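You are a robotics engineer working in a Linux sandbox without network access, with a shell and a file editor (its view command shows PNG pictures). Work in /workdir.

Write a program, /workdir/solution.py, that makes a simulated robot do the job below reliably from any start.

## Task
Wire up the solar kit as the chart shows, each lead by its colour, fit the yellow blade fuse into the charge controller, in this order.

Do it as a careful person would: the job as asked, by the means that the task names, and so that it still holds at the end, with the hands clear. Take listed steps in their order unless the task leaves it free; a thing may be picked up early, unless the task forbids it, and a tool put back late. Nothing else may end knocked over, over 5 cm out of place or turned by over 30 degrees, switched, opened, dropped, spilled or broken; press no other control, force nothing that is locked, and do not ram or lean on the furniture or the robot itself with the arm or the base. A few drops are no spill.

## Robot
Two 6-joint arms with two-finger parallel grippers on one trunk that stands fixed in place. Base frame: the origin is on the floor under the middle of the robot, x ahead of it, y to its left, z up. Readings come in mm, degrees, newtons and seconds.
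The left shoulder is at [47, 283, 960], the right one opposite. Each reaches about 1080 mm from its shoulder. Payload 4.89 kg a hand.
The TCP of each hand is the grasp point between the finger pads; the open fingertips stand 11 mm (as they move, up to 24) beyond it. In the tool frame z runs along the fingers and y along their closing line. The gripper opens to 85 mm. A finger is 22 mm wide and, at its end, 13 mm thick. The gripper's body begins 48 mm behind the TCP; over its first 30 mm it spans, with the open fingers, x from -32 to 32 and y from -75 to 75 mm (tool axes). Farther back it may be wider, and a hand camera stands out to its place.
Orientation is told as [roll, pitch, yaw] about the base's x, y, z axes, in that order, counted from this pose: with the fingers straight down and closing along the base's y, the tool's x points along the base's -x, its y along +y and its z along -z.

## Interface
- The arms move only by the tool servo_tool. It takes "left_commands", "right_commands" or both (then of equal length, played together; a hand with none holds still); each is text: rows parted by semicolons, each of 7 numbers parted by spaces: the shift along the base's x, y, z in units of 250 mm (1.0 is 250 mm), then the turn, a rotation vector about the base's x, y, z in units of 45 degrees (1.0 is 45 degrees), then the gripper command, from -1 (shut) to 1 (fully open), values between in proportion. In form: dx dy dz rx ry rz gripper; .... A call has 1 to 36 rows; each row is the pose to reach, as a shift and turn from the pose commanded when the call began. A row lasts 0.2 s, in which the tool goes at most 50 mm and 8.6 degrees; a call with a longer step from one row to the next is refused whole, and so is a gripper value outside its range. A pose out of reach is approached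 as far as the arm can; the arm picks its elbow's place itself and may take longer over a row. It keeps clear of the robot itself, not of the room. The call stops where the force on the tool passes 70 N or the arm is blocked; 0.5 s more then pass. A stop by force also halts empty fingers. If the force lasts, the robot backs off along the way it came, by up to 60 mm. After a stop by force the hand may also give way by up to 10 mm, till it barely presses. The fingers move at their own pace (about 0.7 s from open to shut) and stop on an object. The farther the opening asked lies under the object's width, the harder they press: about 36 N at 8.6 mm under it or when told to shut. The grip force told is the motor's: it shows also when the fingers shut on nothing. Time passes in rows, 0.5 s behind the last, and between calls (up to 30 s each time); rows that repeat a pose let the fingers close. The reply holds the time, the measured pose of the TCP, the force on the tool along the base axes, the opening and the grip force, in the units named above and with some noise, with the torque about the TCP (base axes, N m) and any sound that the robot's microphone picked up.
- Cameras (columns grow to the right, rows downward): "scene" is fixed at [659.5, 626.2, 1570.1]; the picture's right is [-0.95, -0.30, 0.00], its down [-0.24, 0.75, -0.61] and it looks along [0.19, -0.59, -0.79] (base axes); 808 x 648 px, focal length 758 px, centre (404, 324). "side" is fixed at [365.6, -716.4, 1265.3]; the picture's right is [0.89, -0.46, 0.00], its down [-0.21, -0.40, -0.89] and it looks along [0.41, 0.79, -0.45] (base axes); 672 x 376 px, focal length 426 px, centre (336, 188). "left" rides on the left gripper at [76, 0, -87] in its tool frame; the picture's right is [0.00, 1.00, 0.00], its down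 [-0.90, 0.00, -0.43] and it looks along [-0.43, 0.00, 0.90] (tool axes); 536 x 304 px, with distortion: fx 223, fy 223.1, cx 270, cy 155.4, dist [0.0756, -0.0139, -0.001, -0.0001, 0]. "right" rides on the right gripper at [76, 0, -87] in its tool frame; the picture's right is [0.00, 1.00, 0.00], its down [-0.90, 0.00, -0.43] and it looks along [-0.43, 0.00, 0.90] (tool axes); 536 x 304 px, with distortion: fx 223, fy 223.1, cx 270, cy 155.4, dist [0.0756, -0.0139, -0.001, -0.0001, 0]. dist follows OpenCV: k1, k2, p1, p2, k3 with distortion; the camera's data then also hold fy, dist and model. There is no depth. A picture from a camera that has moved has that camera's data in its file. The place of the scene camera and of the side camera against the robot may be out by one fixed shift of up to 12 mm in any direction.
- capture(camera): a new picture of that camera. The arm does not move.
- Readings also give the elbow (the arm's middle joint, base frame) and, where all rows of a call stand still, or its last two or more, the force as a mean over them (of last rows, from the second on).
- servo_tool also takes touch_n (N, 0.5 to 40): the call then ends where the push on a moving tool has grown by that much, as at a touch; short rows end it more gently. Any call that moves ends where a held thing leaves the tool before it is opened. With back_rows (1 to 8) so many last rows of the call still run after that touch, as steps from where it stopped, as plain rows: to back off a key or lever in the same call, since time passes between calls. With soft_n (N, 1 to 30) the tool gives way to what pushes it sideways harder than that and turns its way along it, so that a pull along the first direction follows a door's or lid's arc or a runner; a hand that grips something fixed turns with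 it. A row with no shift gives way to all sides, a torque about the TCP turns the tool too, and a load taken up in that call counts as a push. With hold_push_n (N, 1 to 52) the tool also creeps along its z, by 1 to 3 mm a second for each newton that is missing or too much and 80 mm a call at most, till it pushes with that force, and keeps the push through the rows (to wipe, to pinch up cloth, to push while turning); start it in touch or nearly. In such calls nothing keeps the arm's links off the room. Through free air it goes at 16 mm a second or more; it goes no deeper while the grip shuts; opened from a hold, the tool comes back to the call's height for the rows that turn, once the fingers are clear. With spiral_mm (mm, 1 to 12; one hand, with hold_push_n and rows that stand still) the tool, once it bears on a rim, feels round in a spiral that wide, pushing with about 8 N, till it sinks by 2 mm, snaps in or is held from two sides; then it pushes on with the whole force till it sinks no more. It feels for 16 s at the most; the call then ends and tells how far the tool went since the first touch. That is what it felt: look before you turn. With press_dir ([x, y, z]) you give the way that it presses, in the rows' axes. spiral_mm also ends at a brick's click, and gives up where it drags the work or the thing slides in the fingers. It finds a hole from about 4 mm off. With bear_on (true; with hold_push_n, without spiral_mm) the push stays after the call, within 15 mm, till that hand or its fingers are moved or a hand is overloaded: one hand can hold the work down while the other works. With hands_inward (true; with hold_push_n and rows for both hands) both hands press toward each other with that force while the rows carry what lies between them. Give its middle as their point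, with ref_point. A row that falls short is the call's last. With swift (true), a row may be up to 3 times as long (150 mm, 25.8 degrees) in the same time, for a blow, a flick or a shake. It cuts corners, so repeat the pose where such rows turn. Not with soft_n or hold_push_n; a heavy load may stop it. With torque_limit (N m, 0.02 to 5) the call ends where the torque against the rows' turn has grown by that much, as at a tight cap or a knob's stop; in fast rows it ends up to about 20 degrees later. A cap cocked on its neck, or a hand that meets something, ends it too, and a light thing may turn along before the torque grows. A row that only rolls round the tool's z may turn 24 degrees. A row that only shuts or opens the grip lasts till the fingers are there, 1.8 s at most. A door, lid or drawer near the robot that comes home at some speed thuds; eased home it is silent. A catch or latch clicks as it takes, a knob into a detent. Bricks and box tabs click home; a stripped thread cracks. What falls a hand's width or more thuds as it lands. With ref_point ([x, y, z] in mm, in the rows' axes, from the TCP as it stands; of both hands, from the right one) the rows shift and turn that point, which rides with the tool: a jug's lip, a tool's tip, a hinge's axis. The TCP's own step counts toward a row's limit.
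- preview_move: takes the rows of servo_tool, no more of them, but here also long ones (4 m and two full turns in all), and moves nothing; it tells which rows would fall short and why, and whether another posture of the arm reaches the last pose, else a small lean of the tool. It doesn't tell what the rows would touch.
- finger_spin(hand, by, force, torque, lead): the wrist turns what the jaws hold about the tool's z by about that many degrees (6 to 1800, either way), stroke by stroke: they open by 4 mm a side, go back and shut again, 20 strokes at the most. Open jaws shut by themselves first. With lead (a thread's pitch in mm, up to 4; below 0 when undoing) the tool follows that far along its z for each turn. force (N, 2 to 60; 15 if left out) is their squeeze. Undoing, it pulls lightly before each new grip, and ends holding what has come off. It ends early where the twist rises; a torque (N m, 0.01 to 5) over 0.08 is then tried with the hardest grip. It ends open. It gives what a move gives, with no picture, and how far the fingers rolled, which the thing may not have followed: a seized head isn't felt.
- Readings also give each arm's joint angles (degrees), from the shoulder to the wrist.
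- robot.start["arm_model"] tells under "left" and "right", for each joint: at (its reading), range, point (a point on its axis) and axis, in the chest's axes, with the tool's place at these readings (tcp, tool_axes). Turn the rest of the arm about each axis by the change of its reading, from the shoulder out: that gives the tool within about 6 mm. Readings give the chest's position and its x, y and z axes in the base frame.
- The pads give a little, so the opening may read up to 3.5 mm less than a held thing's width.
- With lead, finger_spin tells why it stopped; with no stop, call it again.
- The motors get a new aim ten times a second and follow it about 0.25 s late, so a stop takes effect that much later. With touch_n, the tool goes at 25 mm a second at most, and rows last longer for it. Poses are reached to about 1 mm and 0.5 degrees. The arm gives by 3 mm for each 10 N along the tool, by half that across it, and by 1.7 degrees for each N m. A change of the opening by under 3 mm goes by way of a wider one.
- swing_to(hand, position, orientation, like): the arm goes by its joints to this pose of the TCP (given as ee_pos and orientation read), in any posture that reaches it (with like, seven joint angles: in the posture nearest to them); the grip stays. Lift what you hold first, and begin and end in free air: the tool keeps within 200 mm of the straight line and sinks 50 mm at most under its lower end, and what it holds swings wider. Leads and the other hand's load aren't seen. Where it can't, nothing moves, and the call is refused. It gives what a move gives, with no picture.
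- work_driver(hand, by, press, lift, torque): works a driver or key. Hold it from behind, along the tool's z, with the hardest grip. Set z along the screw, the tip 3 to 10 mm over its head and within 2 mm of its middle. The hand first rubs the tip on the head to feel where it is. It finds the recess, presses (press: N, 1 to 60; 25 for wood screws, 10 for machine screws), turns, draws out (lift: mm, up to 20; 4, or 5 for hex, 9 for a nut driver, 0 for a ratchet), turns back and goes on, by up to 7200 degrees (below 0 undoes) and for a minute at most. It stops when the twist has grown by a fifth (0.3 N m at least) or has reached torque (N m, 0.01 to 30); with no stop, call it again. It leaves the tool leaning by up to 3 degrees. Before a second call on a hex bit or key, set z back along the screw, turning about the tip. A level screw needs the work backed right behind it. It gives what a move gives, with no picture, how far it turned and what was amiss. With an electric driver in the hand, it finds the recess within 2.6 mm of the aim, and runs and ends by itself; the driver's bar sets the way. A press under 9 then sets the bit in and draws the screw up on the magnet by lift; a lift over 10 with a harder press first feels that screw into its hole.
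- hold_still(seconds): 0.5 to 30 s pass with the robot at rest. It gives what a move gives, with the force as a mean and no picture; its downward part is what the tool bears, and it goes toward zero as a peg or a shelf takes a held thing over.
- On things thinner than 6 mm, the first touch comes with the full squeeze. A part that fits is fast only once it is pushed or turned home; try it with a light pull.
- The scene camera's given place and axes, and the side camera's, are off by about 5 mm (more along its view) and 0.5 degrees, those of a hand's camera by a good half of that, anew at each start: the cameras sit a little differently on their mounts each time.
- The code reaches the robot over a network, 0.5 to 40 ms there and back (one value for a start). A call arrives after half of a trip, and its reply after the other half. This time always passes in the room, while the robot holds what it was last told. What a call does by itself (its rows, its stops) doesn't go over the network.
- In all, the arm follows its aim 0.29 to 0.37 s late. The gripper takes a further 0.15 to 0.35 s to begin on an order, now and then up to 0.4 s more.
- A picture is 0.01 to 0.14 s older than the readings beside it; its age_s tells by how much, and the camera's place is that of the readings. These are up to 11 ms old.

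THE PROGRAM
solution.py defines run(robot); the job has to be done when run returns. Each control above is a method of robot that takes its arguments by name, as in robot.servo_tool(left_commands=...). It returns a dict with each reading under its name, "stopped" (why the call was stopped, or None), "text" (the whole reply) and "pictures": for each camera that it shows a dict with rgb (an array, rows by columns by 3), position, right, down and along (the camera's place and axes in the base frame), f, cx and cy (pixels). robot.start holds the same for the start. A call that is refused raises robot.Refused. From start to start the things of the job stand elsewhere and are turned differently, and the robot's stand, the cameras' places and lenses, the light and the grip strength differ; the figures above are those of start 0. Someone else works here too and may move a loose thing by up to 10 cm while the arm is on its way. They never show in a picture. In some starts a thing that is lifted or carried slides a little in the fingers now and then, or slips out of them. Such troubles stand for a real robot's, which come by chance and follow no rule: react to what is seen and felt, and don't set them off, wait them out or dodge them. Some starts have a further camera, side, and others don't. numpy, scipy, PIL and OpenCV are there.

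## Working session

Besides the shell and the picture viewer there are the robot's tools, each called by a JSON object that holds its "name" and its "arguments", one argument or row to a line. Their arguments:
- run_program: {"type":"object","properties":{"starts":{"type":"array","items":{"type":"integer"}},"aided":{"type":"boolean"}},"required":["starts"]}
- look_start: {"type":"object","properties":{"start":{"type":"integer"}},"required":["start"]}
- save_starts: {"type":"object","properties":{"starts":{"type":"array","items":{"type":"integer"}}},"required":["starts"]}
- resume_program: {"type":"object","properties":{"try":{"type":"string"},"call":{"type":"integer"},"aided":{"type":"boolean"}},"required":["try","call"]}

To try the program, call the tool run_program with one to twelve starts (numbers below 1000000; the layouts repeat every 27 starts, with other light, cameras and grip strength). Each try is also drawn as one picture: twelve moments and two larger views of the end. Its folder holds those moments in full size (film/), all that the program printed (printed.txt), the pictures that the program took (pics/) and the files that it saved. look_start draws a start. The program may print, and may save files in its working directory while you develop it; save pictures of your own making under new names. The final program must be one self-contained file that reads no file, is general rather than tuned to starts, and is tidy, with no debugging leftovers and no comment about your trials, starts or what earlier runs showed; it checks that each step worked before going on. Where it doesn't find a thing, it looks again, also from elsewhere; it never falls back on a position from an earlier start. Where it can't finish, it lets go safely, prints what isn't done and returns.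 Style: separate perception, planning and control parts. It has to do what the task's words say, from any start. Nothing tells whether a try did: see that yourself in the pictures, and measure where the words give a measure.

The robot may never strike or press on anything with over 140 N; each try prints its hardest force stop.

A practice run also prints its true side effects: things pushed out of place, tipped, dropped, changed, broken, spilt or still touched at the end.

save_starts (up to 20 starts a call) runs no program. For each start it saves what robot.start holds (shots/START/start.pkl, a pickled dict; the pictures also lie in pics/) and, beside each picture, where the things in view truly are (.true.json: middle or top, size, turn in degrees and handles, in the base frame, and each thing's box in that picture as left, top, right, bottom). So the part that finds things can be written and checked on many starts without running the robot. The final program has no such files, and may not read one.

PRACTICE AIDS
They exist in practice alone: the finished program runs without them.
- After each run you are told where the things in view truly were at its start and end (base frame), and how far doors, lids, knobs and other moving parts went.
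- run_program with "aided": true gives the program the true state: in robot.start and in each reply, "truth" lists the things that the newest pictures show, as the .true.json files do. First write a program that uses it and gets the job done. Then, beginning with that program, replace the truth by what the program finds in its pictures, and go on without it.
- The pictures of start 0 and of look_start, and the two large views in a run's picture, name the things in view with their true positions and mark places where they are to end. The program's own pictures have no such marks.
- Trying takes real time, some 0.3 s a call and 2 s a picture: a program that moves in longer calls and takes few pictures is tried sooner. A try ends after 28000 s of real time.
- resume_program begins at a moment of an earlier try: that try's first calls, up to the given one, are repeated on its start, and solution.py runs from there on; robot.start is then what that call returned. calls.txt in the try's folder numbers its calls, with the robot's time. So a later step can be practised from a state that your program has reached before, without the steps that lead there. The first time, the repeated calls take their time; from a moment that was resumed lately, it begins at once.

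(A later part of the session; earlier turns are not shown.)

```bash
cd /workdir && cat src/00_head* src/10_geometry* src/20_kit* src/30_view*
```

```text
"""Wire the solar kit as its chart shows, then fit the blade fuse.

Units are mm, degrees, newtons and seconds. Positions are in the robot's base frame.
The file has five parts: geometry, perception, planning, control and the job itself.
"""
import functools
import heapq
import itertools
import math
from dataclasses import dataclass, field, replace
from typing import NamedTuple

import cv2
import numpy as np
from scipy import ndimage
from scipy.optimize import least_squares, minimize
from scipy.spatial.transform import Rotation


# ======================================================================================
# Geometry
# ======================================================================================

HANDS = ("left", "right")
UP = np.array([0.0, 0.0, 1.0])
FINGERS_DOWN = np.diag([-1.0, 1.0, -1.0])


class Setback(Exception):
    """A step did not work out; the caller may look again and retry."""


def vec(*values):
    return np.array(values, float)


def unit(v):
    return v / np.maximum(np.linalg.norm(v, axis=-1, keepdims=True), 1e-9)


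def wrap(angle):
    return (angle + 180.0) % 360.0 - 180.0


def heading_vector(heading):
    return vec(math.cos(math.radians(heading)), math.sin(math.radians(heading)), 0.0)


def heading_of(v):
    return math.degrees(math.atan2(v[1], v[0]))


def turn(axis, angle):
    return Rotation.from_euler(axis, angle, degrees=True).as_matrix()


def from_rotvec(rotvec):
    return Rotation.from_rotvec(rotvec, degrees=True).as_matrix()


def to_rotvec(matrix):
    return Rotation.from_matrix(matrix).as_rotvec(degrees=True)


def tool_axes(heading, tilt=0.0, roll=0.0):
    """Fingers lean toward the heading by tilt and to its left by roll; the camera rides behind."""
    return turn("z", heading) @ turn("x", roll) @ turn("y", -tilt) @ FINGERS_DOWN


@dataclass
class Pose:
    """A frame: its origin, and its axes as the columns of a matrix."""
    p: np.ndarray
    R: np.ndarray

    def __matmul__(self, other):
        return Pose(self.p + self.R @ other.p, self.R @ other.R)

    def inverse(self):
        return Pose(-self.R.T @ self.p, self.R.T)

    def to_world(self, points):
        return np.asarray(points, float) @ self.R.T + self.p

    def to_local(self, points):
        return (np.asarray(points, float) - self.p) @ self.R

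    def shifted(self, offset):
        return Pose(self.p + offset, self.R)

    @property
    def heading(self):
        return heading_of(self.R[:, 0])


def level_pose(point, heading):
    return Pose(np.asarray(point, float), turn("z", heading))


def box_corners(low, high):
    return np.array(list(itertools.product(*zip(low, high))), float)


def fingertip_reach(opening):
    """How far the fingertips stand beyond the TCP; the four-bar fingers advance as they shut."""
    return math.sqrt(57.5 ** 2 - (opening / 2 - 5.7) ** 2) - 33.2


# --- What is known of the kit and of the hands: sizes, never places -------------------

PORTS = ("battery", "panel", "fan", "lamp")      # as labelled on chart and controller, left to right
PORT_OFFSETS = (75.0, 25.0, -25.0, -75.0)        # of the controller's sockets, from its middle
COLOURS = ("red", "yellow", "blue", "white")
BENCH_HEIGHT = 740.0                             # only aims the first looks; it is then measured
SOCKET_HEIGHT = 35.5
CASE_HEIGHT = 65.7
LEAD_LENGTH = 540.0

# Boxes (low corner, high corner). The origin is on the table under the middle of the device's
# front; x runs into the device. The first box of each is its case.
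DEVICE_BOXES = {
    "controller": [((0, -110, 0), (122, 110, CASE_HEIGHT)), ((37.5, -16.5, 0), (53, 16.5, 77.6))],
    "battery": [((0, -55, 0), (162, 55, 128)), ((25, -8, 0), (135, 8, 162))],
    "panel": [((0, -45, 0), (100, 45, CASE_HEIGHT)), ((18, -82, 62), (70, 82, 135)),
              ((60, -82, 100), (130, 82, 195)), ((120, -82, 160), (205, 82, 265))],
    "fan": [((0, -50, 0), (135, 50, CASE_HEIGHT)), ((42, -88, 70), (130, 88, 250))],
    "lamp": [((0, -40, 0), (80, 40, CASE_HEIGHT)), ((22, -20, 0), (62, 20, 130)),
             ((11, -18, 132), (73, 18, 178)), ((24, -31, 132), (60, 31, 178)), ((20, -22, 124), (64, 22, 187))],
}
BACKDROP_BOX = ((165, -700, 0), (450, 700, 280))  # the chart stands somewhere in here
HOLDER_TOP = vec(45.3, 0.0, 77.6)

PLUG_WIDTH = 14.0       # a plug's origin is the middle of its body; x points to its tip
PLUG_NOSE = 14.5
PLUG_TIP = 24.0
FUSE_WIDTH = 29.0       # the fuse's origin is the middle of its body; x points along its blades
FUSE_LENGTH = 19.0
FUSE_THICKNESS = 9.0
BLADE_LENGTH = 11.0
REST_SIZE = (44.0, 52.0, 16.0)

CAMERA_IN_TOOL = vec(76.0, 0.0, -87.0)
CLEAR_SIGHT = unit(vec(-0.28, 0.0, 0.96))        # tool axes: from the camera past the fingertips


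def rounded_box(size, radius):
    """Points whose hull is a box with chamfered edges."""
    half = np.array(size) / 2
    return np.vstack([box_corners(-(half - inset), half - inset) for inset in radius * (1 - np.eye(3))])


def rod(start, end, radius):
    """Points whose hull is a round rod along x."""
    angles = np.radians(np.arange(0, 360, 45))
    return np.array([(x, radius * math.cos(a), radius * math.sin(a)) for x in (start, end) for a in angles])


BARREL = rod(14.0, PLUG_TIP, 3.0)
BLADES = [box_corners((FUSE_LENGTH / 2 + 1, y - 3.5, -0.4), (FUSE_LENGTH / 2 + BLADE_LENGTH - 1, y + 3.5, 0.4))
          for y in (-7.7, 7.7)]
# The coloured parts of each kind of thing, its body first. A "lead" is a finger's width of cable.
SHAPES = {
    "plug": [rounded_box((28.0, PLUG_WIDTH, PLUG_WIDTH), 1.3), rod(-24.0, -14.0, 3.7), rod(-32.0, -24.0, 2.2)],
    "fuse": [rounded_box((FUSE_LENGTH, FUSE_WIDTH, FUSE_THICKNESS), 0.2)],
    "rest": [rounded_box(REST_SIZE, 1.0)],
    "lead": [rod(-11.0, 11.0, 2.0)],
}
METAL_PARTS = {"plug": [BARREL], "fuse": BLADES, "rest": [], "lead": []}
HALF_HEIGHT = {kind: hulls[0][:, 2].max() for kind, hulls in SHAPES.items()}


def finger_boxes(opening):
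    """Boxes in the tool frame that hold the fingers and their links."""
    inner, tip = opening / 2, fingertip_reach(opening)
    one_side = [((-11, inner, tip - 40), (11, inner + 13, tip)),
                ((-20, inner - 1, tip - 75), (20, inner + 22, tip - 36)),
                ((-14, inner + 15, tip - 80), (14, inner + 42, tip - 38)),
                ((-14, 30, -95), (14, 70, tip - 62))]
    mirrored = [((lo[0], -hi[1], lo[2]), (hi[0], -lo[1], hi[2])) for lo, hi in one_side]
    return np.array(one_side + mirrored, float)


@dataclass
class Kit:
    """Where the fixed parts stand. frame is the controller's; the devices stand in line with it."""
    frame: Pose
    sockets: dict = field(default_factory=dict)   # (device, port) -> middle of the socket's mouth
    seated: dict = field(default_factory=dict)    # (device, port) -> colour of the plug in it
    table_front: float = -300.0                   # x of the table's near edge in frame

    @property
    def table(self):
        return self.frame.p[2]

    def on_table(self, points, margin):
        """Whether the points lie that far inside the part of the table that the leads can get to."""
        local = self.frame.to_local(points)
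        width = max(abs(self.frame.to_local(mouth)[1]) for mouth in self.sockets.values()) + LEAD_LENGTH / 2
        return (local[..., 0] > self.table_front + margin) & (np.abs(local[..., 1]) < width - margin)

    def device_boxes(self):
        """The devices' boxes in frame."""
        boxes = list(DEVICE_BOXES["controller"]) + [BACKDROP_BOX]
        for (device, _), mouth in self.sockets.items():
            if device != "controller":
                foot = self.frame.to_local(mouth) * vec(1, 1, 0)
                boxes += [np.add(box, foot) for box in DEVICE_BOXES[device]]
        return np.array(boxes, float)

    def plug_boxes(self):
        """The seated plugs' boxes in frame, each with the stiff first stretch of its lead."""
        boxes = []
        for socket in self.seated:
            mouth = self.frame.to_local(self.sockets[socket])
            boxes += [(mouth + (-30, -8, -8), mouth + (0, 8, 8)), (mouth + (-48, -4, -5), mouth + (0, 4, 4))]
        return np.array(boxes, float).reshape(-1, 2, 3)

    def fuse_seat(self, heading):
        """The pose of the fuse when it is home in its holder; it fits either way round."""
        return self.frame @ Pose(HOLDER_TOP + FUSE_LENGTH / 2 * UP, turn("z", heading) @ turn("y", 90))

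    def seat(self, socket):
        """The pose of a plug that is home in the socket."""
        return Pose(self.sockets[socket] - PLUG_NOSE * self.frame.R[:, 0], self.frame.R)


# ======================================================================================
# Perception
# ======================================================================================

def ramp(x, low, high):
    return np.clip((x - low) / (high - low), 0.0, 1.0)


def disc(diameter):
    return cv2.getStructuringElement(cv2.MORPH_ELLIPSE, (int(diameter) | 1,) * 2)


def first_hit(origin, rays, boxes):
    """Distance along each ray to the nearest of the boxes; infinite where it misses them all."""
    inverse = (1.0 / np.where(np.abs(rays) < 1e-6, 1e-6, rays)).astype(np.float32)
    nearest = np.full(rays.shape[:-1], np.inf, np.float32)
    for low, high in (boxes - origin).astype(np.float32):
        a, b = low * inverse, high * inverse
        near, far = np.minimum(a, b), np.maximum(a, b)
        enter = np.maximum(np.maximum(near[..., 0], near[..., 1]), near[..., 2])
        leave = np.minimum(np.minimum(far[..., 0], far[..., 1]), far[..., 2])
        nearest = np.where((enter <= leave) & (leave > 0), np.minimum(nearest, enter), nearest)
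    return nearest


def on_level(eye, point, height):
    """Where the line of sight through the point meets a level plane."""
    return eye + (point - eye) * (height - eye[2]) / (point[2] - eye[2])


def grown(boxes, margin):
    return boxes + np.array([[-margin], [margin]])


class Camera:
    """A hand camera: its lens, how it really sits on its mount, and how the table looks to it."""

    def __init__(self, picture):
        self.focal = vec(picture["f"], picture.get("fy", picture["f"]))
        self.centre = vec(picture["cx"], picture["cy"])
        self.dist = np.array(picture.get("dist", np.zeros(5)), float)
        self.mount = Pose(np.zeros(3), np.eye(3))
        self.table_tint = None
        height, width = picture["rgb"].shape[:2]
        pixels = np.dstack(np.meshgrid(np.arange(width), np.arange(height))).reshape(-1, 1, 2)
        flat = cv2.undistortPoints((pixels - self.centre) / self.focal, np.eye(3), self.dist)
        self.rays = unit(np.dstack([flat.reshape(height, width, 2), np.ones((height, width))]))

    def project(self, points):
        """Pixels of points given in the camera's frame; far outside the picture if out of sight."""
        depth = np.maximum(points[..., 2], 1e-3)
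        x, y = points[..., 0] / depth, points[..., 1] / depth
        r2 = x * x + y * y
        k1, k2, p1, p2, k3 = self.dist
        gain = 1 + r2 * (k1 + r2 * (k2 + r2 * k3))
        bent = np.stack([x * gain + 2 * p1 * x * y + p2 * (r2 + 2 * x * x),
                         y * gain + p1 * (r2 + 2 * y * y) + 2 * p2 * x * y], -1)
        return np.where(r2[..., None] < 2.5, bent * self.focal + self.centre, -1e4)


class View:
    """One picture with its colour layers. Tints are log colour ratios, less those of the table."""

    def __init__(self, camera, picture, tool, opening):
        self.camera, self.tool = camera, tool
        axes = np.column_stack([picture["right"], picture["down"], picture["along"]])
        self.told = Pose(np.array(picture["position"], float), Rotation.from_matrix(axes).as_matrix())
        self.rays = camera.rays @ self.pose.R.T
        self.fingers = np.isfinite(first_hit(tool.to_local(self.pose.p), self.rays @ tool.R,
                                             grown(finger_boxes(opening), 1.0)))
        logs = np.log(picture["rgb"].astype(np.float32) + 6.0)
        self.bright = logs[..., 1]
        tint = cv2.GaussianBlur(np.dstack([logs[..., 0] - self.bright, logs[..., 2] - self.bright]), (0, 0), 0.7)
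        if camera.table_tint is None:
            camera.table_tint = self._commonest_warm_tint(tint)
        tint -= camera.table_tint
        self.warm, self.cool = tint[..., 0], tint[..., 1]
        self.bare = (np.abs(self.warm) < 0.04) & (np.abs(self.cool) < 0.08) & ~self.fingers & (self.bright > 3.9)
        self.light = self.bright - self._table_brightness()
        self.layers = self._colour_layers()
        self._depths = {}

    @property
    def pose(self):
        return self.told @ self.camera.mount

    def _commonest_warm_tint(self, tint):
        """The table is the largest bright, warm-coloured surface in sight."""
        values = tint[~self.fingers & (self.bright > 4.2) & (tint[..., 0] - tint[..., 1] > 0.25)]
        middle = np.median(values, axis=0)
        for radius in (0.15, 0.08, 0.05):
            middle = np.median(values[np.linalg.norm(values - middle, axis=1) < radius], axis=0)
        return middle

    def _table_brightness(self):
        """How bright the bare table is around each pixel, shadows included."""
        weight = self.bare.astype(np.float32)
        overall = float(np.median(self.bright[self.bare])) if self.bare.any() else 4.9
        total = cv2.blur(self.bright * weight, (41, 41)) + 0.01 * overall
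        return total / (cv2.blur(weight, (41, 41)) + 0.01)

    def _colour_layers(self):
        """For each colour, how far each pixel belongs to it (0 to 1)."""
        warm, cool, light = self.warm, self.cool, self.light
        red = ramp(warm + 0.5 * np.minimum(cool, 0), 0.22, 0.5)
        blue = ramp(np.minimum(cool, 0.6 * cool - 0.7 * warm), 0.27, 0.47)
        yellow = ramp(-cool + 0.4 * np.minimum(light, 0), 0.25, 0.5) * ramp(warm, -0.25, -0.12) * (1 - red)
        vivid = cv2.dilate(np.maximum(red, blue), disc(5))
        grey = ramp(0.9 * cool - 0.45 * warm, 0.06, 0.15) * (1 - vivid)
        wood = ramp(0.55 * warm - 0.85 * cool, 0.05, 0.11) * ramp(warm, 0.02, 0.05)
        wood *= 1 - cv2.dilate(np.maximum(red, yellow), disc(5))
        return {"red": red, "blue": blue, "yellow": yellow, "grey": grey, "wood": wood,
                "white": grey * ramp(light, -0.45, -0.15),
                "green": ramp(-warm - np.maximum(cool, 0), 0.15, 0.35),
                "black": ramp(-light, 0.55, 0.85) * (np.abs(warm) < 0.25)}

    def other_leads(self, colour):
        """How far each pixel belongs to a lead of another colour, blurred fringes included."""
        others = cv2.dilate(np.max([self.layers[other] for other in COLOURS if other != colour], axis=0), disc(3))
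        return others * (1 - self.layers[colour])

    def project(self, points):
        return self.camera.project(self.pose.to_local(points))

    def sample(self, image, points, outside=0.0):
        pixels = self.project(points).astype(np.float32)
        return cv2.remap(np.asarray(image, np.float32), pixels[..., 0], pixels[..., 1], cv2.INTER_LINEAR,
                         borderMode=cv2.BORDER_CONSTANT, borderValue=outside)

    def ray(self, pixel):
        return self.rays[int(round(pixel[1])), int(round(pixel[0]))]

    def depth_to(self, frame, boxes):
        """For each pixel, the distance to the nearest of the boxes, which are given in frame."""
        key = (frame.p.tobytes(), boxes.tobytes())
        if key not in self._depths:
            self._depths[key] = first_hit(frame.to_local(self.pose.p), self.rays @ frame.R, boxes)
        return self._depths[key]


class Sheet:
    """A rectangular grid of points on a plane, onto which a view can be laid."""

    def __init__(self, centre, across, down, size, pitch):
        self.centre, self.across, self.down, self.pitch = np.asarray(centre, float), across, down, pitch
        self.normal = np.cross(across, down)
        self.shape = (int(size[1] / pitch) | 1, int(size[0] / pitch) | 1)
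        self.middle = (vec(*self.shape[::-1]) - 1) / 2
        self.points = self.at(np.dstack(np.meshgrid(np.arange(self.shape[1]), np.arange(self.shape[0]))))

    @classmethod
    def facing(cls, eye, centre, size, pitch):
        along = unit(centre - eye)
        across = unit(np.cross(along, vec(0.31, 0.95, 0.05) if abs(along[2]) > 0.6 else UP))
        return cls(centre, across, np.cross(along, across), (size, size), pitch)

    def at(self, cells):
        offsets = (np.asarray(cells, float) - self.middle) * self.pitch
        return self.centre + offsets[..., :1] * self.across + offsets[..., 1:] * self.down

    def cells(self, points):
        offsets = points - self.centre
        return np.stack([offsets @ self.across, offsets @ self.down], -1) / self.pitch + self.middle

    def cells_seen(self, eye, points):
        """The cells in line with the points, as seen from the eye."""
        normal, rays = self.normal, points - eye
        return self.cells(eye + rays * ((self.centre - eye) @ normal / (rays @ normal))[:, None])

    def outline(self, eye, hulls, fine=3):
        """The share of each cell that convex bodies cover, as seen from the eye."""
        canvas = np.zeros((self.shape[0] * fine, self.shape[1] * fine), np.uint8)
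        for hull in hulls:
            corners = np.round(((self.cells_seen(eye, hull) + 0.5) * fine - 0.5) * 16).astype(np.int32)
            cv2.fillConvexPoly(canvas, cv2.convexHull(corners), 255, cv2.LINE_8, 4)
        return cv2.resize(canvas, self.shape[::-1], interpolation=cv2.INTER_AREA).astype(np.float32) / 255
```

```bash
cd /workdir && cat src/32_find_kit* src/34_find_things*
```

```text
# --- The fixed parts ------------------------------------------------------------------

def find_holder(view):
    """Rough place of the fuse holder, the one solid black block on a white top; None if unseen."""
    around = cv2.dilate(view.bright, disc(31))
    dark = cv2.morphologyEx((view.bright < around - 1.0).astype(np.uint8), cv2.MORPH_OPEN, disc(5))
    pale = (view.layers["grey"] > 0.3) & (view.bright > around - 0.6)
    count, labels, stats, middles = cv2.connectedComponentsWithStats(dark)
    best, best_share = None, 0.75
    for label in range(1, count):
        ray = view.ray(middles[label])
        if ray[2] > -0.2:
            continue
        reach = (BENCH_HEIGHT + HOLDER_TOP[2] - 8 - view.pose.p[2]) / ray[2]
        area = stats[label, cv2.CC_STAT_AREA] * (reach / view.camera.focal[0]) ** 2
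        blob = (labels == label).astype(np.uint8)
        ring = cv2.dilate(blob, disc(13)) > cv2.dilate(blob, disc(7))
        if 350 < area < 2200 and pale[ring].mean() > best_share:
            best, best_share = view.pose.p + reach * ray, pale[ring].mean()
    return best


def face_sheet(frame, centre, size, pitch):
    return Sheet(centre, frame.R[:, 1], UP, size, pitch)


def hole_contrast(view, sheet):
    """At each cell, how much darker a socket-sized disc is than the dimmest part of its rim."""
    image = view.sample(np.where(view.fingers, np.nan, view.bright), sheet.points, np.nan)
    blind = cv2.dilate(np.isnan(image).astype(np.uint8), disc(11 / sheet.pitch)) > 0
    image = np.nan_to_num(image)
    reach = int(5.0 / sheet.pitch)
    x, y = np.meshgrid(*[np.arange(-reach, reach + 1) * sheet.pitch] * 2)
    radius, angle = np.hypot(x, y), np.arctan2(y, x)

    def mean_over(weights):
        return cv2.filter2D(image, -1, (weights / weights.sum()).astype(np.float32))

    core = mean_over(ramp(radius, 3.2, 2.2))
    rim = np.exp(-((radius - 4.0) / 0.6) ** 2)
    dimmest = np.min([mean_over(rim * np.maximum(np.cos(angle - a), 0) ** 2)
                      for a in np.radians(np.arange(0, 360, 45))], axis=0)
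    return np.where(blind, 0, mean_over(rim) - core), np.where(blind, 0, dimmest - core)


def find_hole(view, frame, guess, slack):
    """The pixel of the socket within slack (sideways, up) of the guess; None if there is none."""
    sheet = face_sheet(frame, guess, (2 * slack[0] + 12, 2 * slack[1] + 12), 0.25)
    contrast, roundness = hole_contrast(view, sheet)
    inner = (slice(24, -24), slice(24, -24))
    row, column = np.add(np.unravel_index(np.argmax(roundness[inner]), roundness[inner].shape), 24)
    if roundness[row, column] < 0.07:
        return None
    window = contrast[row - 8:row + 9, column - 8:column + 9]
    weight = np.maximum(window - 0.7 * window.max(), 0)
    offset = np.array(ndimage.center_of_mass(weight))[::-1] - 8
    return view.project(sheet.at(vec(column, row) + offset))


def port_mouths(frame):
    return frame.to_world([(0.0, offset, SOCKET_HEIGHT) for offset in PORT_OFFSETS])


def find_controller(view, guess):
    """The controller's frame from its row of four evenly spaced sockets; None if they are unseen."""
    sheet = face_sheet(guess, guess.to_world((0, 0, SOCKET_HEIGHT)), (300, 130), 0.5)
    roundness = hole_contrast(view, sheet)[1]
    peaks = np.argwhere((roundness == cv2.dilate(roundness, disc(15))) & (roundness > 0.12))
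    strength = roundness[tuple(peaks.T)]
    cells = peaks[:, ::-1].astype(float)
    best, best_strength = None, 0.0
    for left, right in itertools.permutations(cells, 2):
        span = (left - right) * sheet.pitch
        if 115 < span[0] < 195 and abs(span[1]) < 25:
            gaps = np.linalg.norm(np.linspace(left, right, 4)[:, None] - cells, axis=2) * sheet.pitch
            members = gaps.argmin(axis=1)
            if gaps.min(axis=1).max() < 3.0 and strength[members].min() > best_strength:
                best, best_strength = cells[members], strength[members].min()
    if best is None:
        return None
    pixels = view.project(sheet.at(best))
    fit = least_squares(lambda v: (view.project(port_mouths(level_pose(v[:3], v[3]))) - pixels).ravel(),
                        np.r_[guess.p, guess.heading])
    return level_pose(fit.x[:3], fit.x[3])


def calibrate(views, frame):
    """Fit the controller's frame and the cameras' mounts to the sockets as seen from many sides."""
    cameras = list({id(view.camera): view.camera for view in views}.values())
    sightings = []
    for view in views:
        for index, mouth in enumerate(port_mouths(frame)):
            pixel = find_hole(view, frame, mouth, (12, 9))
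            if pixel is not None:
                sightings.append((view, index, pixel))

    def apply(values):
        for camera, error in zip(cameras, values[4:].reshape(-1, 6)):
            camera.mount = Pose(error[:3], from_rotvec(error[3:]))
        return level_pose(values[:3], values[3])

    def misses(values):
        mouths = port_mouths(apply(values))
        return np.array([view.project(mouths[index]) - pixel for view, index, pixel in sightings])

    def residuals(values):
        return np.r_[misses(values).ravel() / 0.2, (values[4:].reshape(-1, 6) / (3, 3, 3, 0.3, 0.3, 0.3)).ravel()]

    if len(sightings) < 2 * len(views):
        raise Setback("too few of the controller's sockets are in sight")
    start = np.r_[frame.p, frame.heading, np.zeros(6 * len(cameras))]
    rough = least_squares(residuals, start, loss="soft_l1", f_scale=2.0)
    fit = least_squares(residuals, rough.x, loss="cauchy", f_scale=3.0)
    if np.median(np.linalg.norm(misses(fit.x), axis=1)) > 0.8:
        raise Setback("the views of the controller disagree")
    return apply(fit.x)


def find_devices(views, frame):
    """Rough places of the devices' sockets, from the colours of their feet in the row; None if one is unseen."""
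    sheet = face_sheet(frame, frame.to_world((0, 0, 9)), (1400, 10), 2.0)
    offsets = (np.arange(sheet.shape[1]) - sheet.middle[0]) * sheet.pitch
    weights = [view.sample(~view.fingers, sheet.points)
               * np.maximum(unit(sheet.points - view.pose.p) @ frame.R[:, 0], 0) ** 4 for view in views]
    taken, places = [(0.0, DEVICE_BOXES["controller"][0][1][1])], {}
    for device, layer in (("battery", "green"), ("fan", "blue"), ("panel", "black"), ("lamp", "grey")):
        total = sum(view.sample(view.layers[layer], sheet.points) * weight for view, weight in zip(views, weights))
        share = total.mean(axis=0) / np.maximum(sum(weights).mean(axis=0), 1e-3)
        half = DEVICE_BOXES[device][0][1][1]
        cells = 2 * int(half / sheet.pitch) + 1
        score = np.convolve(share, np.r_[np.full(8, -1 / 32), np.full(cells, 1 / cells), np.full(8, -1 / 32)], "same")
        for middle, other_half in taken:
            score[np.abs(offsets - middle) < half + other_half] = 0
        if score.max() < 0.2:
            return None
        taken.append((offsets[score.argmax()], half))
        places[device] = frame.to_world((0, taken[-1][0], SOCKET_HEIGHT))
    return places


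def locate_socket(views, frame, guess):
    """The socket's mouth from views of it; None unless two of them agree."""
    found = [(view, find_hole(view, frame, guess, (22, 5))) for view in views]
    found = [(view, pixel) for view, pixel in found if pixel is not None]
    for size in range(len(found), 1, -1):
        for group in itertools.combinations(found, size):
            fit = least_squares(
                lambda p, group=group: np.r_[np.ravel([view.project(p) - pixel for view, pixel in group]) / 0.4,
                                             frame.to_local(p)[0] / 1.5], guess)
            if np.abs(fit.fun).max() < 3.0:
                return fit.x
    return None


def find_table_front(views, frame):
    """x of the table's near edge in frame: where the bare table ends, or else where sight of it does."""
    sheet = Sheet(frame.to_world((-300, 0, 0)), frame.R[:, 0], frame.R[:, 1], (400, 900), 2.0)
    bare = sum(view.sample(view.bare, sheet.points).sum(axis=0) for view in views)
    seen = sum(view.sample(~view.fingers, sheet.points).sum(axis=0) for view in views)
    columns = np.flatnonzero((seen > 30) & (bare > 0.5 * seen))
    return frame.to_local(sheet.points[0, columns[0]])[0] if len(columns) else None


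def read_chart(view, frame):
    """The lead colour that the chart gives each port; None if its four bars are not all in sight."""
    lean = unit(frame.R[:, 0] * 0.55 + UP * 0.83)
    sheet = Sheet(frame.to_world((260, 0, 110)), -frame.R[:, 1], lean, (700, 260), 1.5)
    paper = view.sample(view.layers["grey"] * (view.light > -0.5), sheet.points) > 0.4
    bars = {}
    for colour in ("red", "yellow", "blue"):
        mask = (view.sample(view.layers[colour], sheet.points) > 0.3).astype(np.uint8)
        count, labels = cv2.connectedComponents(mask)
        for label in range(1, count):
            blob = (labels == label).astype(np.uint8)
            cells = np.argwhere(blob)[:, ::-1]
            ring = cv2.dilate(blob, disc(15)) > cv2.dilate(blob, disc(9))
            length = np.ptp(cells[:, 1])
            if length * sheet.pitch > 35 and len(cells) < 14 * length and paper[ring].mean() > 0.55:
                if length > bars.get(colour, (0,))[0]:
                    ends = [cells[np.abs(cells[:, 1] - row) <= 2].mean(axis=0)
                            for row in (cells[:, 1].min(), cells[:, 1].max())]
                    bars[colour] = (length, np.array(ends))
    if len(bars) < 3:
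        return None
    order = sorted(bars, key=lambda colour: bars[colour][1][:, 0].mean())
    ends = np.array([bars[colour][1] for colour in order])
    gaps = np.diff(ends[:, :, 0].mean(axis=1))
    if gaps.max() > 1.55 * gaps.min():
        order.insert(1 + int(gaps.argmax()), "white")
        return dict(zip(PORTS, order))
    # The white bar hardly shows on the paper, so look for the black dots at its ends.
    bright = view.sample(view.bright, sheet.points)
    dots = cv2.morphologyEx(bright, cv2.MORPH_BLACKHAT, disc(17))
    dots = cv2.dilate(cv2.erode(dots, disc(5)) * (view.sample(view.fingers, sheet.points, 1.0) < 0.1), disc(17))
    marks = [ndimage.map_coordinates(dots, (2 * ends[outer] - ends[1]).T[::-1], order=1).min() for outer in (0, 2)]
    if max(marks) < 0.3 or max(marks) < 2 * min(marks):
        return None
    order.insert(3 * int(np.argmax(marks)), "white")
    return dict(zip(PORTS, order))



# --- The loose things -----------------------------------------------------------------

@dataclass
class Thing:
    """A loose thing as seen. match is the overlap of its modelled outline with its colour (0 to 1)."""
    kind: str
    colour: str
    pose: Pose
    match: float = 1.0
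    trust: float = 1.0      # grows as the view is nearer, steeper and less obstructed
    view: View = None

    @property
    def name(self):
        return "fuse rest" if self.kind == "rest" else f"{self.colour} {self.kind}"

    @property
    def hulls(self):
        return [self.pose.to_world(hull) for hull in SHAPES[self.kind]]

    @property
    def size(self):
        return np.ptp(SHAPES[self.kind][0], axis=0)

    @property
    def extent(self):
        """Points of the thing's outline in its own frame, with what sticks out of it."""
        return np.vstack([box_corners(-self.size / 2, self.size / 2), *METAL_PARTS[self.kind]])

    @property
    def underside(self):
        return self.pose.p[2] - HALF_HEIGHT[self.kind]

    @property
    def merit(self):
        return (self.match - 0.6) * min(self.trust, 1.0)

    def distance(self, point):
        return float(np.linalg.norm((self.pose.p - point)[:2]))


def hidden_pixels(view, kit, colour, distance):
    """Pixels that tell nothing of a thing of this colour that lies at this distance."""
    hidden = view.fingers | (view.depth_to(kit.frame, grown(kit.plug_boxes(), 2.0)) < distance)
    devices = view.depth_to(kit.frame, grown(kit.device_boxes(), 2.0))
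    if colour in ("red", "yellow"):
        return hidden | (devices < distance - 12)
    return hidden | np.isfinite(devices)


def descend(cost, start, steps):
    """A local minimum of cost near start; steps are the sizes of the first moves."""
    simplex = np.vstack([start, start + np.diag(steps)])
    result = minimize(cost, start, method="Nelder-Mead",
                      options={"initial_simplex": simplex, "xatol": 0.15, "fatol": 0.5, "maxfev": 50 * len(start)})
    return result.x, result.fun


class Patch:
    """The surroundings of a point in one view, to which outlines of things of one colour are fitted."""

    def __init__(self, view, kit, colour, centre):
        self.view, self.colour, self.eye = view, colour, view.pose.p
        distance = float(np.linalg.norm(centre - self.eye))
        self.sheet = Sheet.facing(self.eye, centre, 120, max(0.8, distance / 240))
        self.own = self.sample(view.layers[colour])
        self.known = 1 - view.sample(hidden_pixels(view, kit, colour, distance), self.sheet.points, 1.0)
        self.weight = self.known * (1 - 0.9 * self.sample(view.other_leads(colour)))
        self.no_metal = cv2.blur(np.maximum(self.sample(view.bare), self.own * self.known * (colour != "white")), (3, 3))
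        self.leave_out([])

    def sample(self, image):
        return self.view.sample(image, self.sheet.points)

    def outline(self, hulls):
        return self.sheet.outline(self.eye, hulls)

    def leave_out(self, neighbours):
        """From now on, the colour that these things explain counts for nothing."""
        self.taken = self.outline([hull for thing in neighbours for hull in thing.hulls])
        self.costs = self.weight * (1 - 2 * self.own) * (1 - self.taken) + 0.1 * self.taken

    def misfit(self, thing):
        """Falls as the outline covers more of the colour and less of anything else; in mm squared."""
        misfit = float((self.costs * self.outline(thing.hulls)).sum()) * self.sheet.pitch ** 2
        if thing.kind == "plug":
            barrel = self.sheet.cells_seen(self.eye, thing.pose.to_world([(x, 0, 1) for x in (18, 20, 22)]))
            misfit += 70 * ndimage.map_coordinates(self.no_metal, barrel.T[::-1], order=1).mean()
        return misfit

    def settle(self, thing):
        """(the thing moved and turned on its surface to where it fits best, its misfit)"""
        def placed(values):
            return replace(thing, pose=level_pose((*values[:2], thing.pose.p[2]), values[2]))

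        values, misfit = descend(lambda v: self.misfit(placed(v)), vec(*thing.pose.p[:2], thing.pose.heading),
                                 vec(2, 2, 8))
        return placed(values), misfit

    def search(self, kind, surface, near=None):
        """(the thing of this kind that fits best around the patch's middle or near a point, its misfit)"""
        height = surface + HALF_HEIGHT[kind]
        middle = on_level(self.eye, self.sheet.centre, height)
        around, reach = (middle, 28) if near is None else (near, 10)
        far = np.linalg.norm(self.sheet.points - self.sheet.at(self.sheet.cells_seen(self.eye, around[None])), axis=2) > reach
        starts = []
        for heading in range(0, 360 if kind == "plug" else 180, 15):
            thing = Thing(kind, self.colour, level_pose(middle, heading), view=self.view)
            scores = cv2.filter2D(self.costs, -1, self.outline(thing.hulls), borderType=cv2.BORDER_CONSTANT)
            cell = np.unravel_index(np.where(far, np.inf, scores).argmin(), scores.shape)
            starts.append(replace(thing, pose=level_pose(on_level(self.eye, self.sheet.points[cell], height), heading)))
        starts.sort(key=self.misfit)
        rival = next(other for other in starts if abs(wrap(other.pose.heading - starts[0].pose.heading)) > 40)
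        return min(self.settle(starts[0]), self.settle(rival), key=lambda fit: fit[1])

    def judged(self, thing):
        """The thing with its match and its trust."""
        outline = self.outline(thing.hulls)
        bulky = cv2.morphologyEx(self.own, cv2.MORPH_OPEN, disc(7 / self.sheet.pitch))
        ring = cv2.dilate(outline, disc(9 / self.sheet.pitch)) * (1 - outline) * self.weight * (1 - self.taken)
        seen = (outline * self.weight).sum()
        match = (outline * self.weight * self.own).sum() / max(seen + (ring * bulky).sum(), 1e-6)
        sight = thing.pose.p - self.eye
        trust = (seen / max(outline.sum(), 1e-6)) ** 2 * -unit(sight)[2] * 300 / np.linalg.norm(sight)
        return replace(thing, match=float(match), trust=float(trust))

    def blade_evidence(self, pose):
        """How much the places of the fuse's blades look like bare metal rather than like their surroundings."""
        metal = self.sample(self.view.layers["grey"] - 0.5 * self.view.light)

        def mean_over(hulls):
            outline = self.outline([pose.to_world(hull) for hull in hulls]) * self.known * (1 - self.own)
            return (outline * metal).sum() / (outline.sum() + 5.0)

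        return mean_over(BLADES) - mean_over([blade + vec(0, 15.0 * np.sign(blade[0, 1]), 0) for blade in BLADES])

    def explain(self, kinds, surface):
        """Fit things of these kinds in turn, each to the colour left over; returns (things, their total misfit)."""
        things, total = [], 0.0
        for kind in kinds:
            self.leave_out(things)
            thing, misfit = self.search(kind, surface)
            if misfit > -0.35 * thing.size[0] * thing.size[1]:
                break
            things.append(thing)
            total += misfit
        for index, thing in enumerate(things):
            self.leave_out(things[:index] + things[index + 1:])
            if len(things) > 1:
                thing = min(self.settle(thing), self.search(thing.kind, surface, thing.pose.p), key=lambda fit: fit[1])[0]
            if thing.kind == "fuse":
                ways = [level_pose(thing.pose.p, thing.pose.heading + flip) for flip in (0, 180)]
                thing = replace(thing, pose=max(ways, key=self.blade_evidence))
            things[index] = self.judged(thing)
        return things, total


def find_things(view, kit, colour, centre, size, fuse_too=False):
    """The things of this colour on the table, within a rectangle along and across the kit's x."""
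    sheet = Sheet(vec(*centre[:2], kit.table + 7.0), kit.frame.R[:, 0], kit.frame.R[:, 1], size, 1.25)
    sight = sheet.points - view.pose.p
    distance = np.linalg.norm(sight, axis=2)
    devices = view.depth_to(kit.frame, grown(kit.device_boxes(), 2.0))
    searched = (distance < 560) & (-sight[..., 2] > 0.42 * distance)
    searched &= view.sample(np.minimum(devices, 1e4), sheet.points) > distance - 12
    searched &= cv2.blur(view.sample(view.bare, sheet.points), (49, 49)) > 0.08
    searched &= kit.on_table(sheet.points, -4.0)
    known = ~hidden_pixels(view, kit, colour, 0.0) & np.isinf(view.depth_to(kit.frame, grown(kit.plug_boxes(), 3.0)))
    mask = ((view.sample(view.layers[colour] * known, sheet.points) > 0.5) & searched).astype(np.uint8)
    covered = view.sample(view.other_leads(colour), sheet.points) > 0.3
    mask |= cv2.morphologyEx(mask, cv2.MORPH_CLOSE, disc(11)) & (covered | (colour == "wood"))
    readings = [("rest",)] if colour == "wood" else [("plug", "plug"), ("fuse", "plug")][:1 + fuse_too]
    bulk = cv2.GaussianBlur(cv2.distanceTransform(mask, cv2.DIST_L2, 5) * sheet.pitch, (0, 0), 3.0)
    things = []
    for _ in range(6):
        cell = np.unravel_index(bulk.argmax(), bulk.shape)
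        if bulk[cell] < (9.0 if colour == "wood" else 2.5):
            break
        patch = Patch(view, kit, colour, sheet.points[cell])
        found = min((patch.explain(kinds, kit.table) for kinds in readings), key=lambda reading: reading[1])[0]
        things += [thing for thing in found if thing.match > 0.7]
        for point in [sheet.points[cell]] + [thing.pose.p for thing in found if thing.distance(sheet.points[cell]) < 24]:
            cv2.circle(bulk, np.round(sheet.cells(point)).astype(int), 45 if colour == "wood" else 13, 0, -1)
    return distinct(things)


def find_on_controller(view, kit):
    """The fuse, in a list, if it lies on the controller's top."""
    sheet = Sheet(kit.frame.to_world((60, 0, CASE_HEIGHT + 7)), kit.frame.R[:, 0], kit.frame.R[:, 1], (120, 220), 1.25)
    bulk = cv2.blur(view.sample(view.layers["yellow"] * ~view.fingers, sheet.points), (13, 13))
    cell = np.unravel_index(bulk.argmax(), bulk.shape)
    if bulk[cell] < 0.6:
        return []
    found = Patch(view, kit, "yellow", sheet.points[cell]).explain(("fuse",), kit.table + CASE_HEIGHT)[0]
    return [fuse for fuse in found if fuse.match > 0.66]


def distinct(things):
    """Of sightings of one and the same thing, keep the best."""
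    kept = []
    for thing in sorted(things, key=lambda thing: -thing.merit):
        if all(other.colour != thing.colour or other.distance(thing.pose.p) > 12 for other in kept):
            kept.append(thing)
    return kept
```

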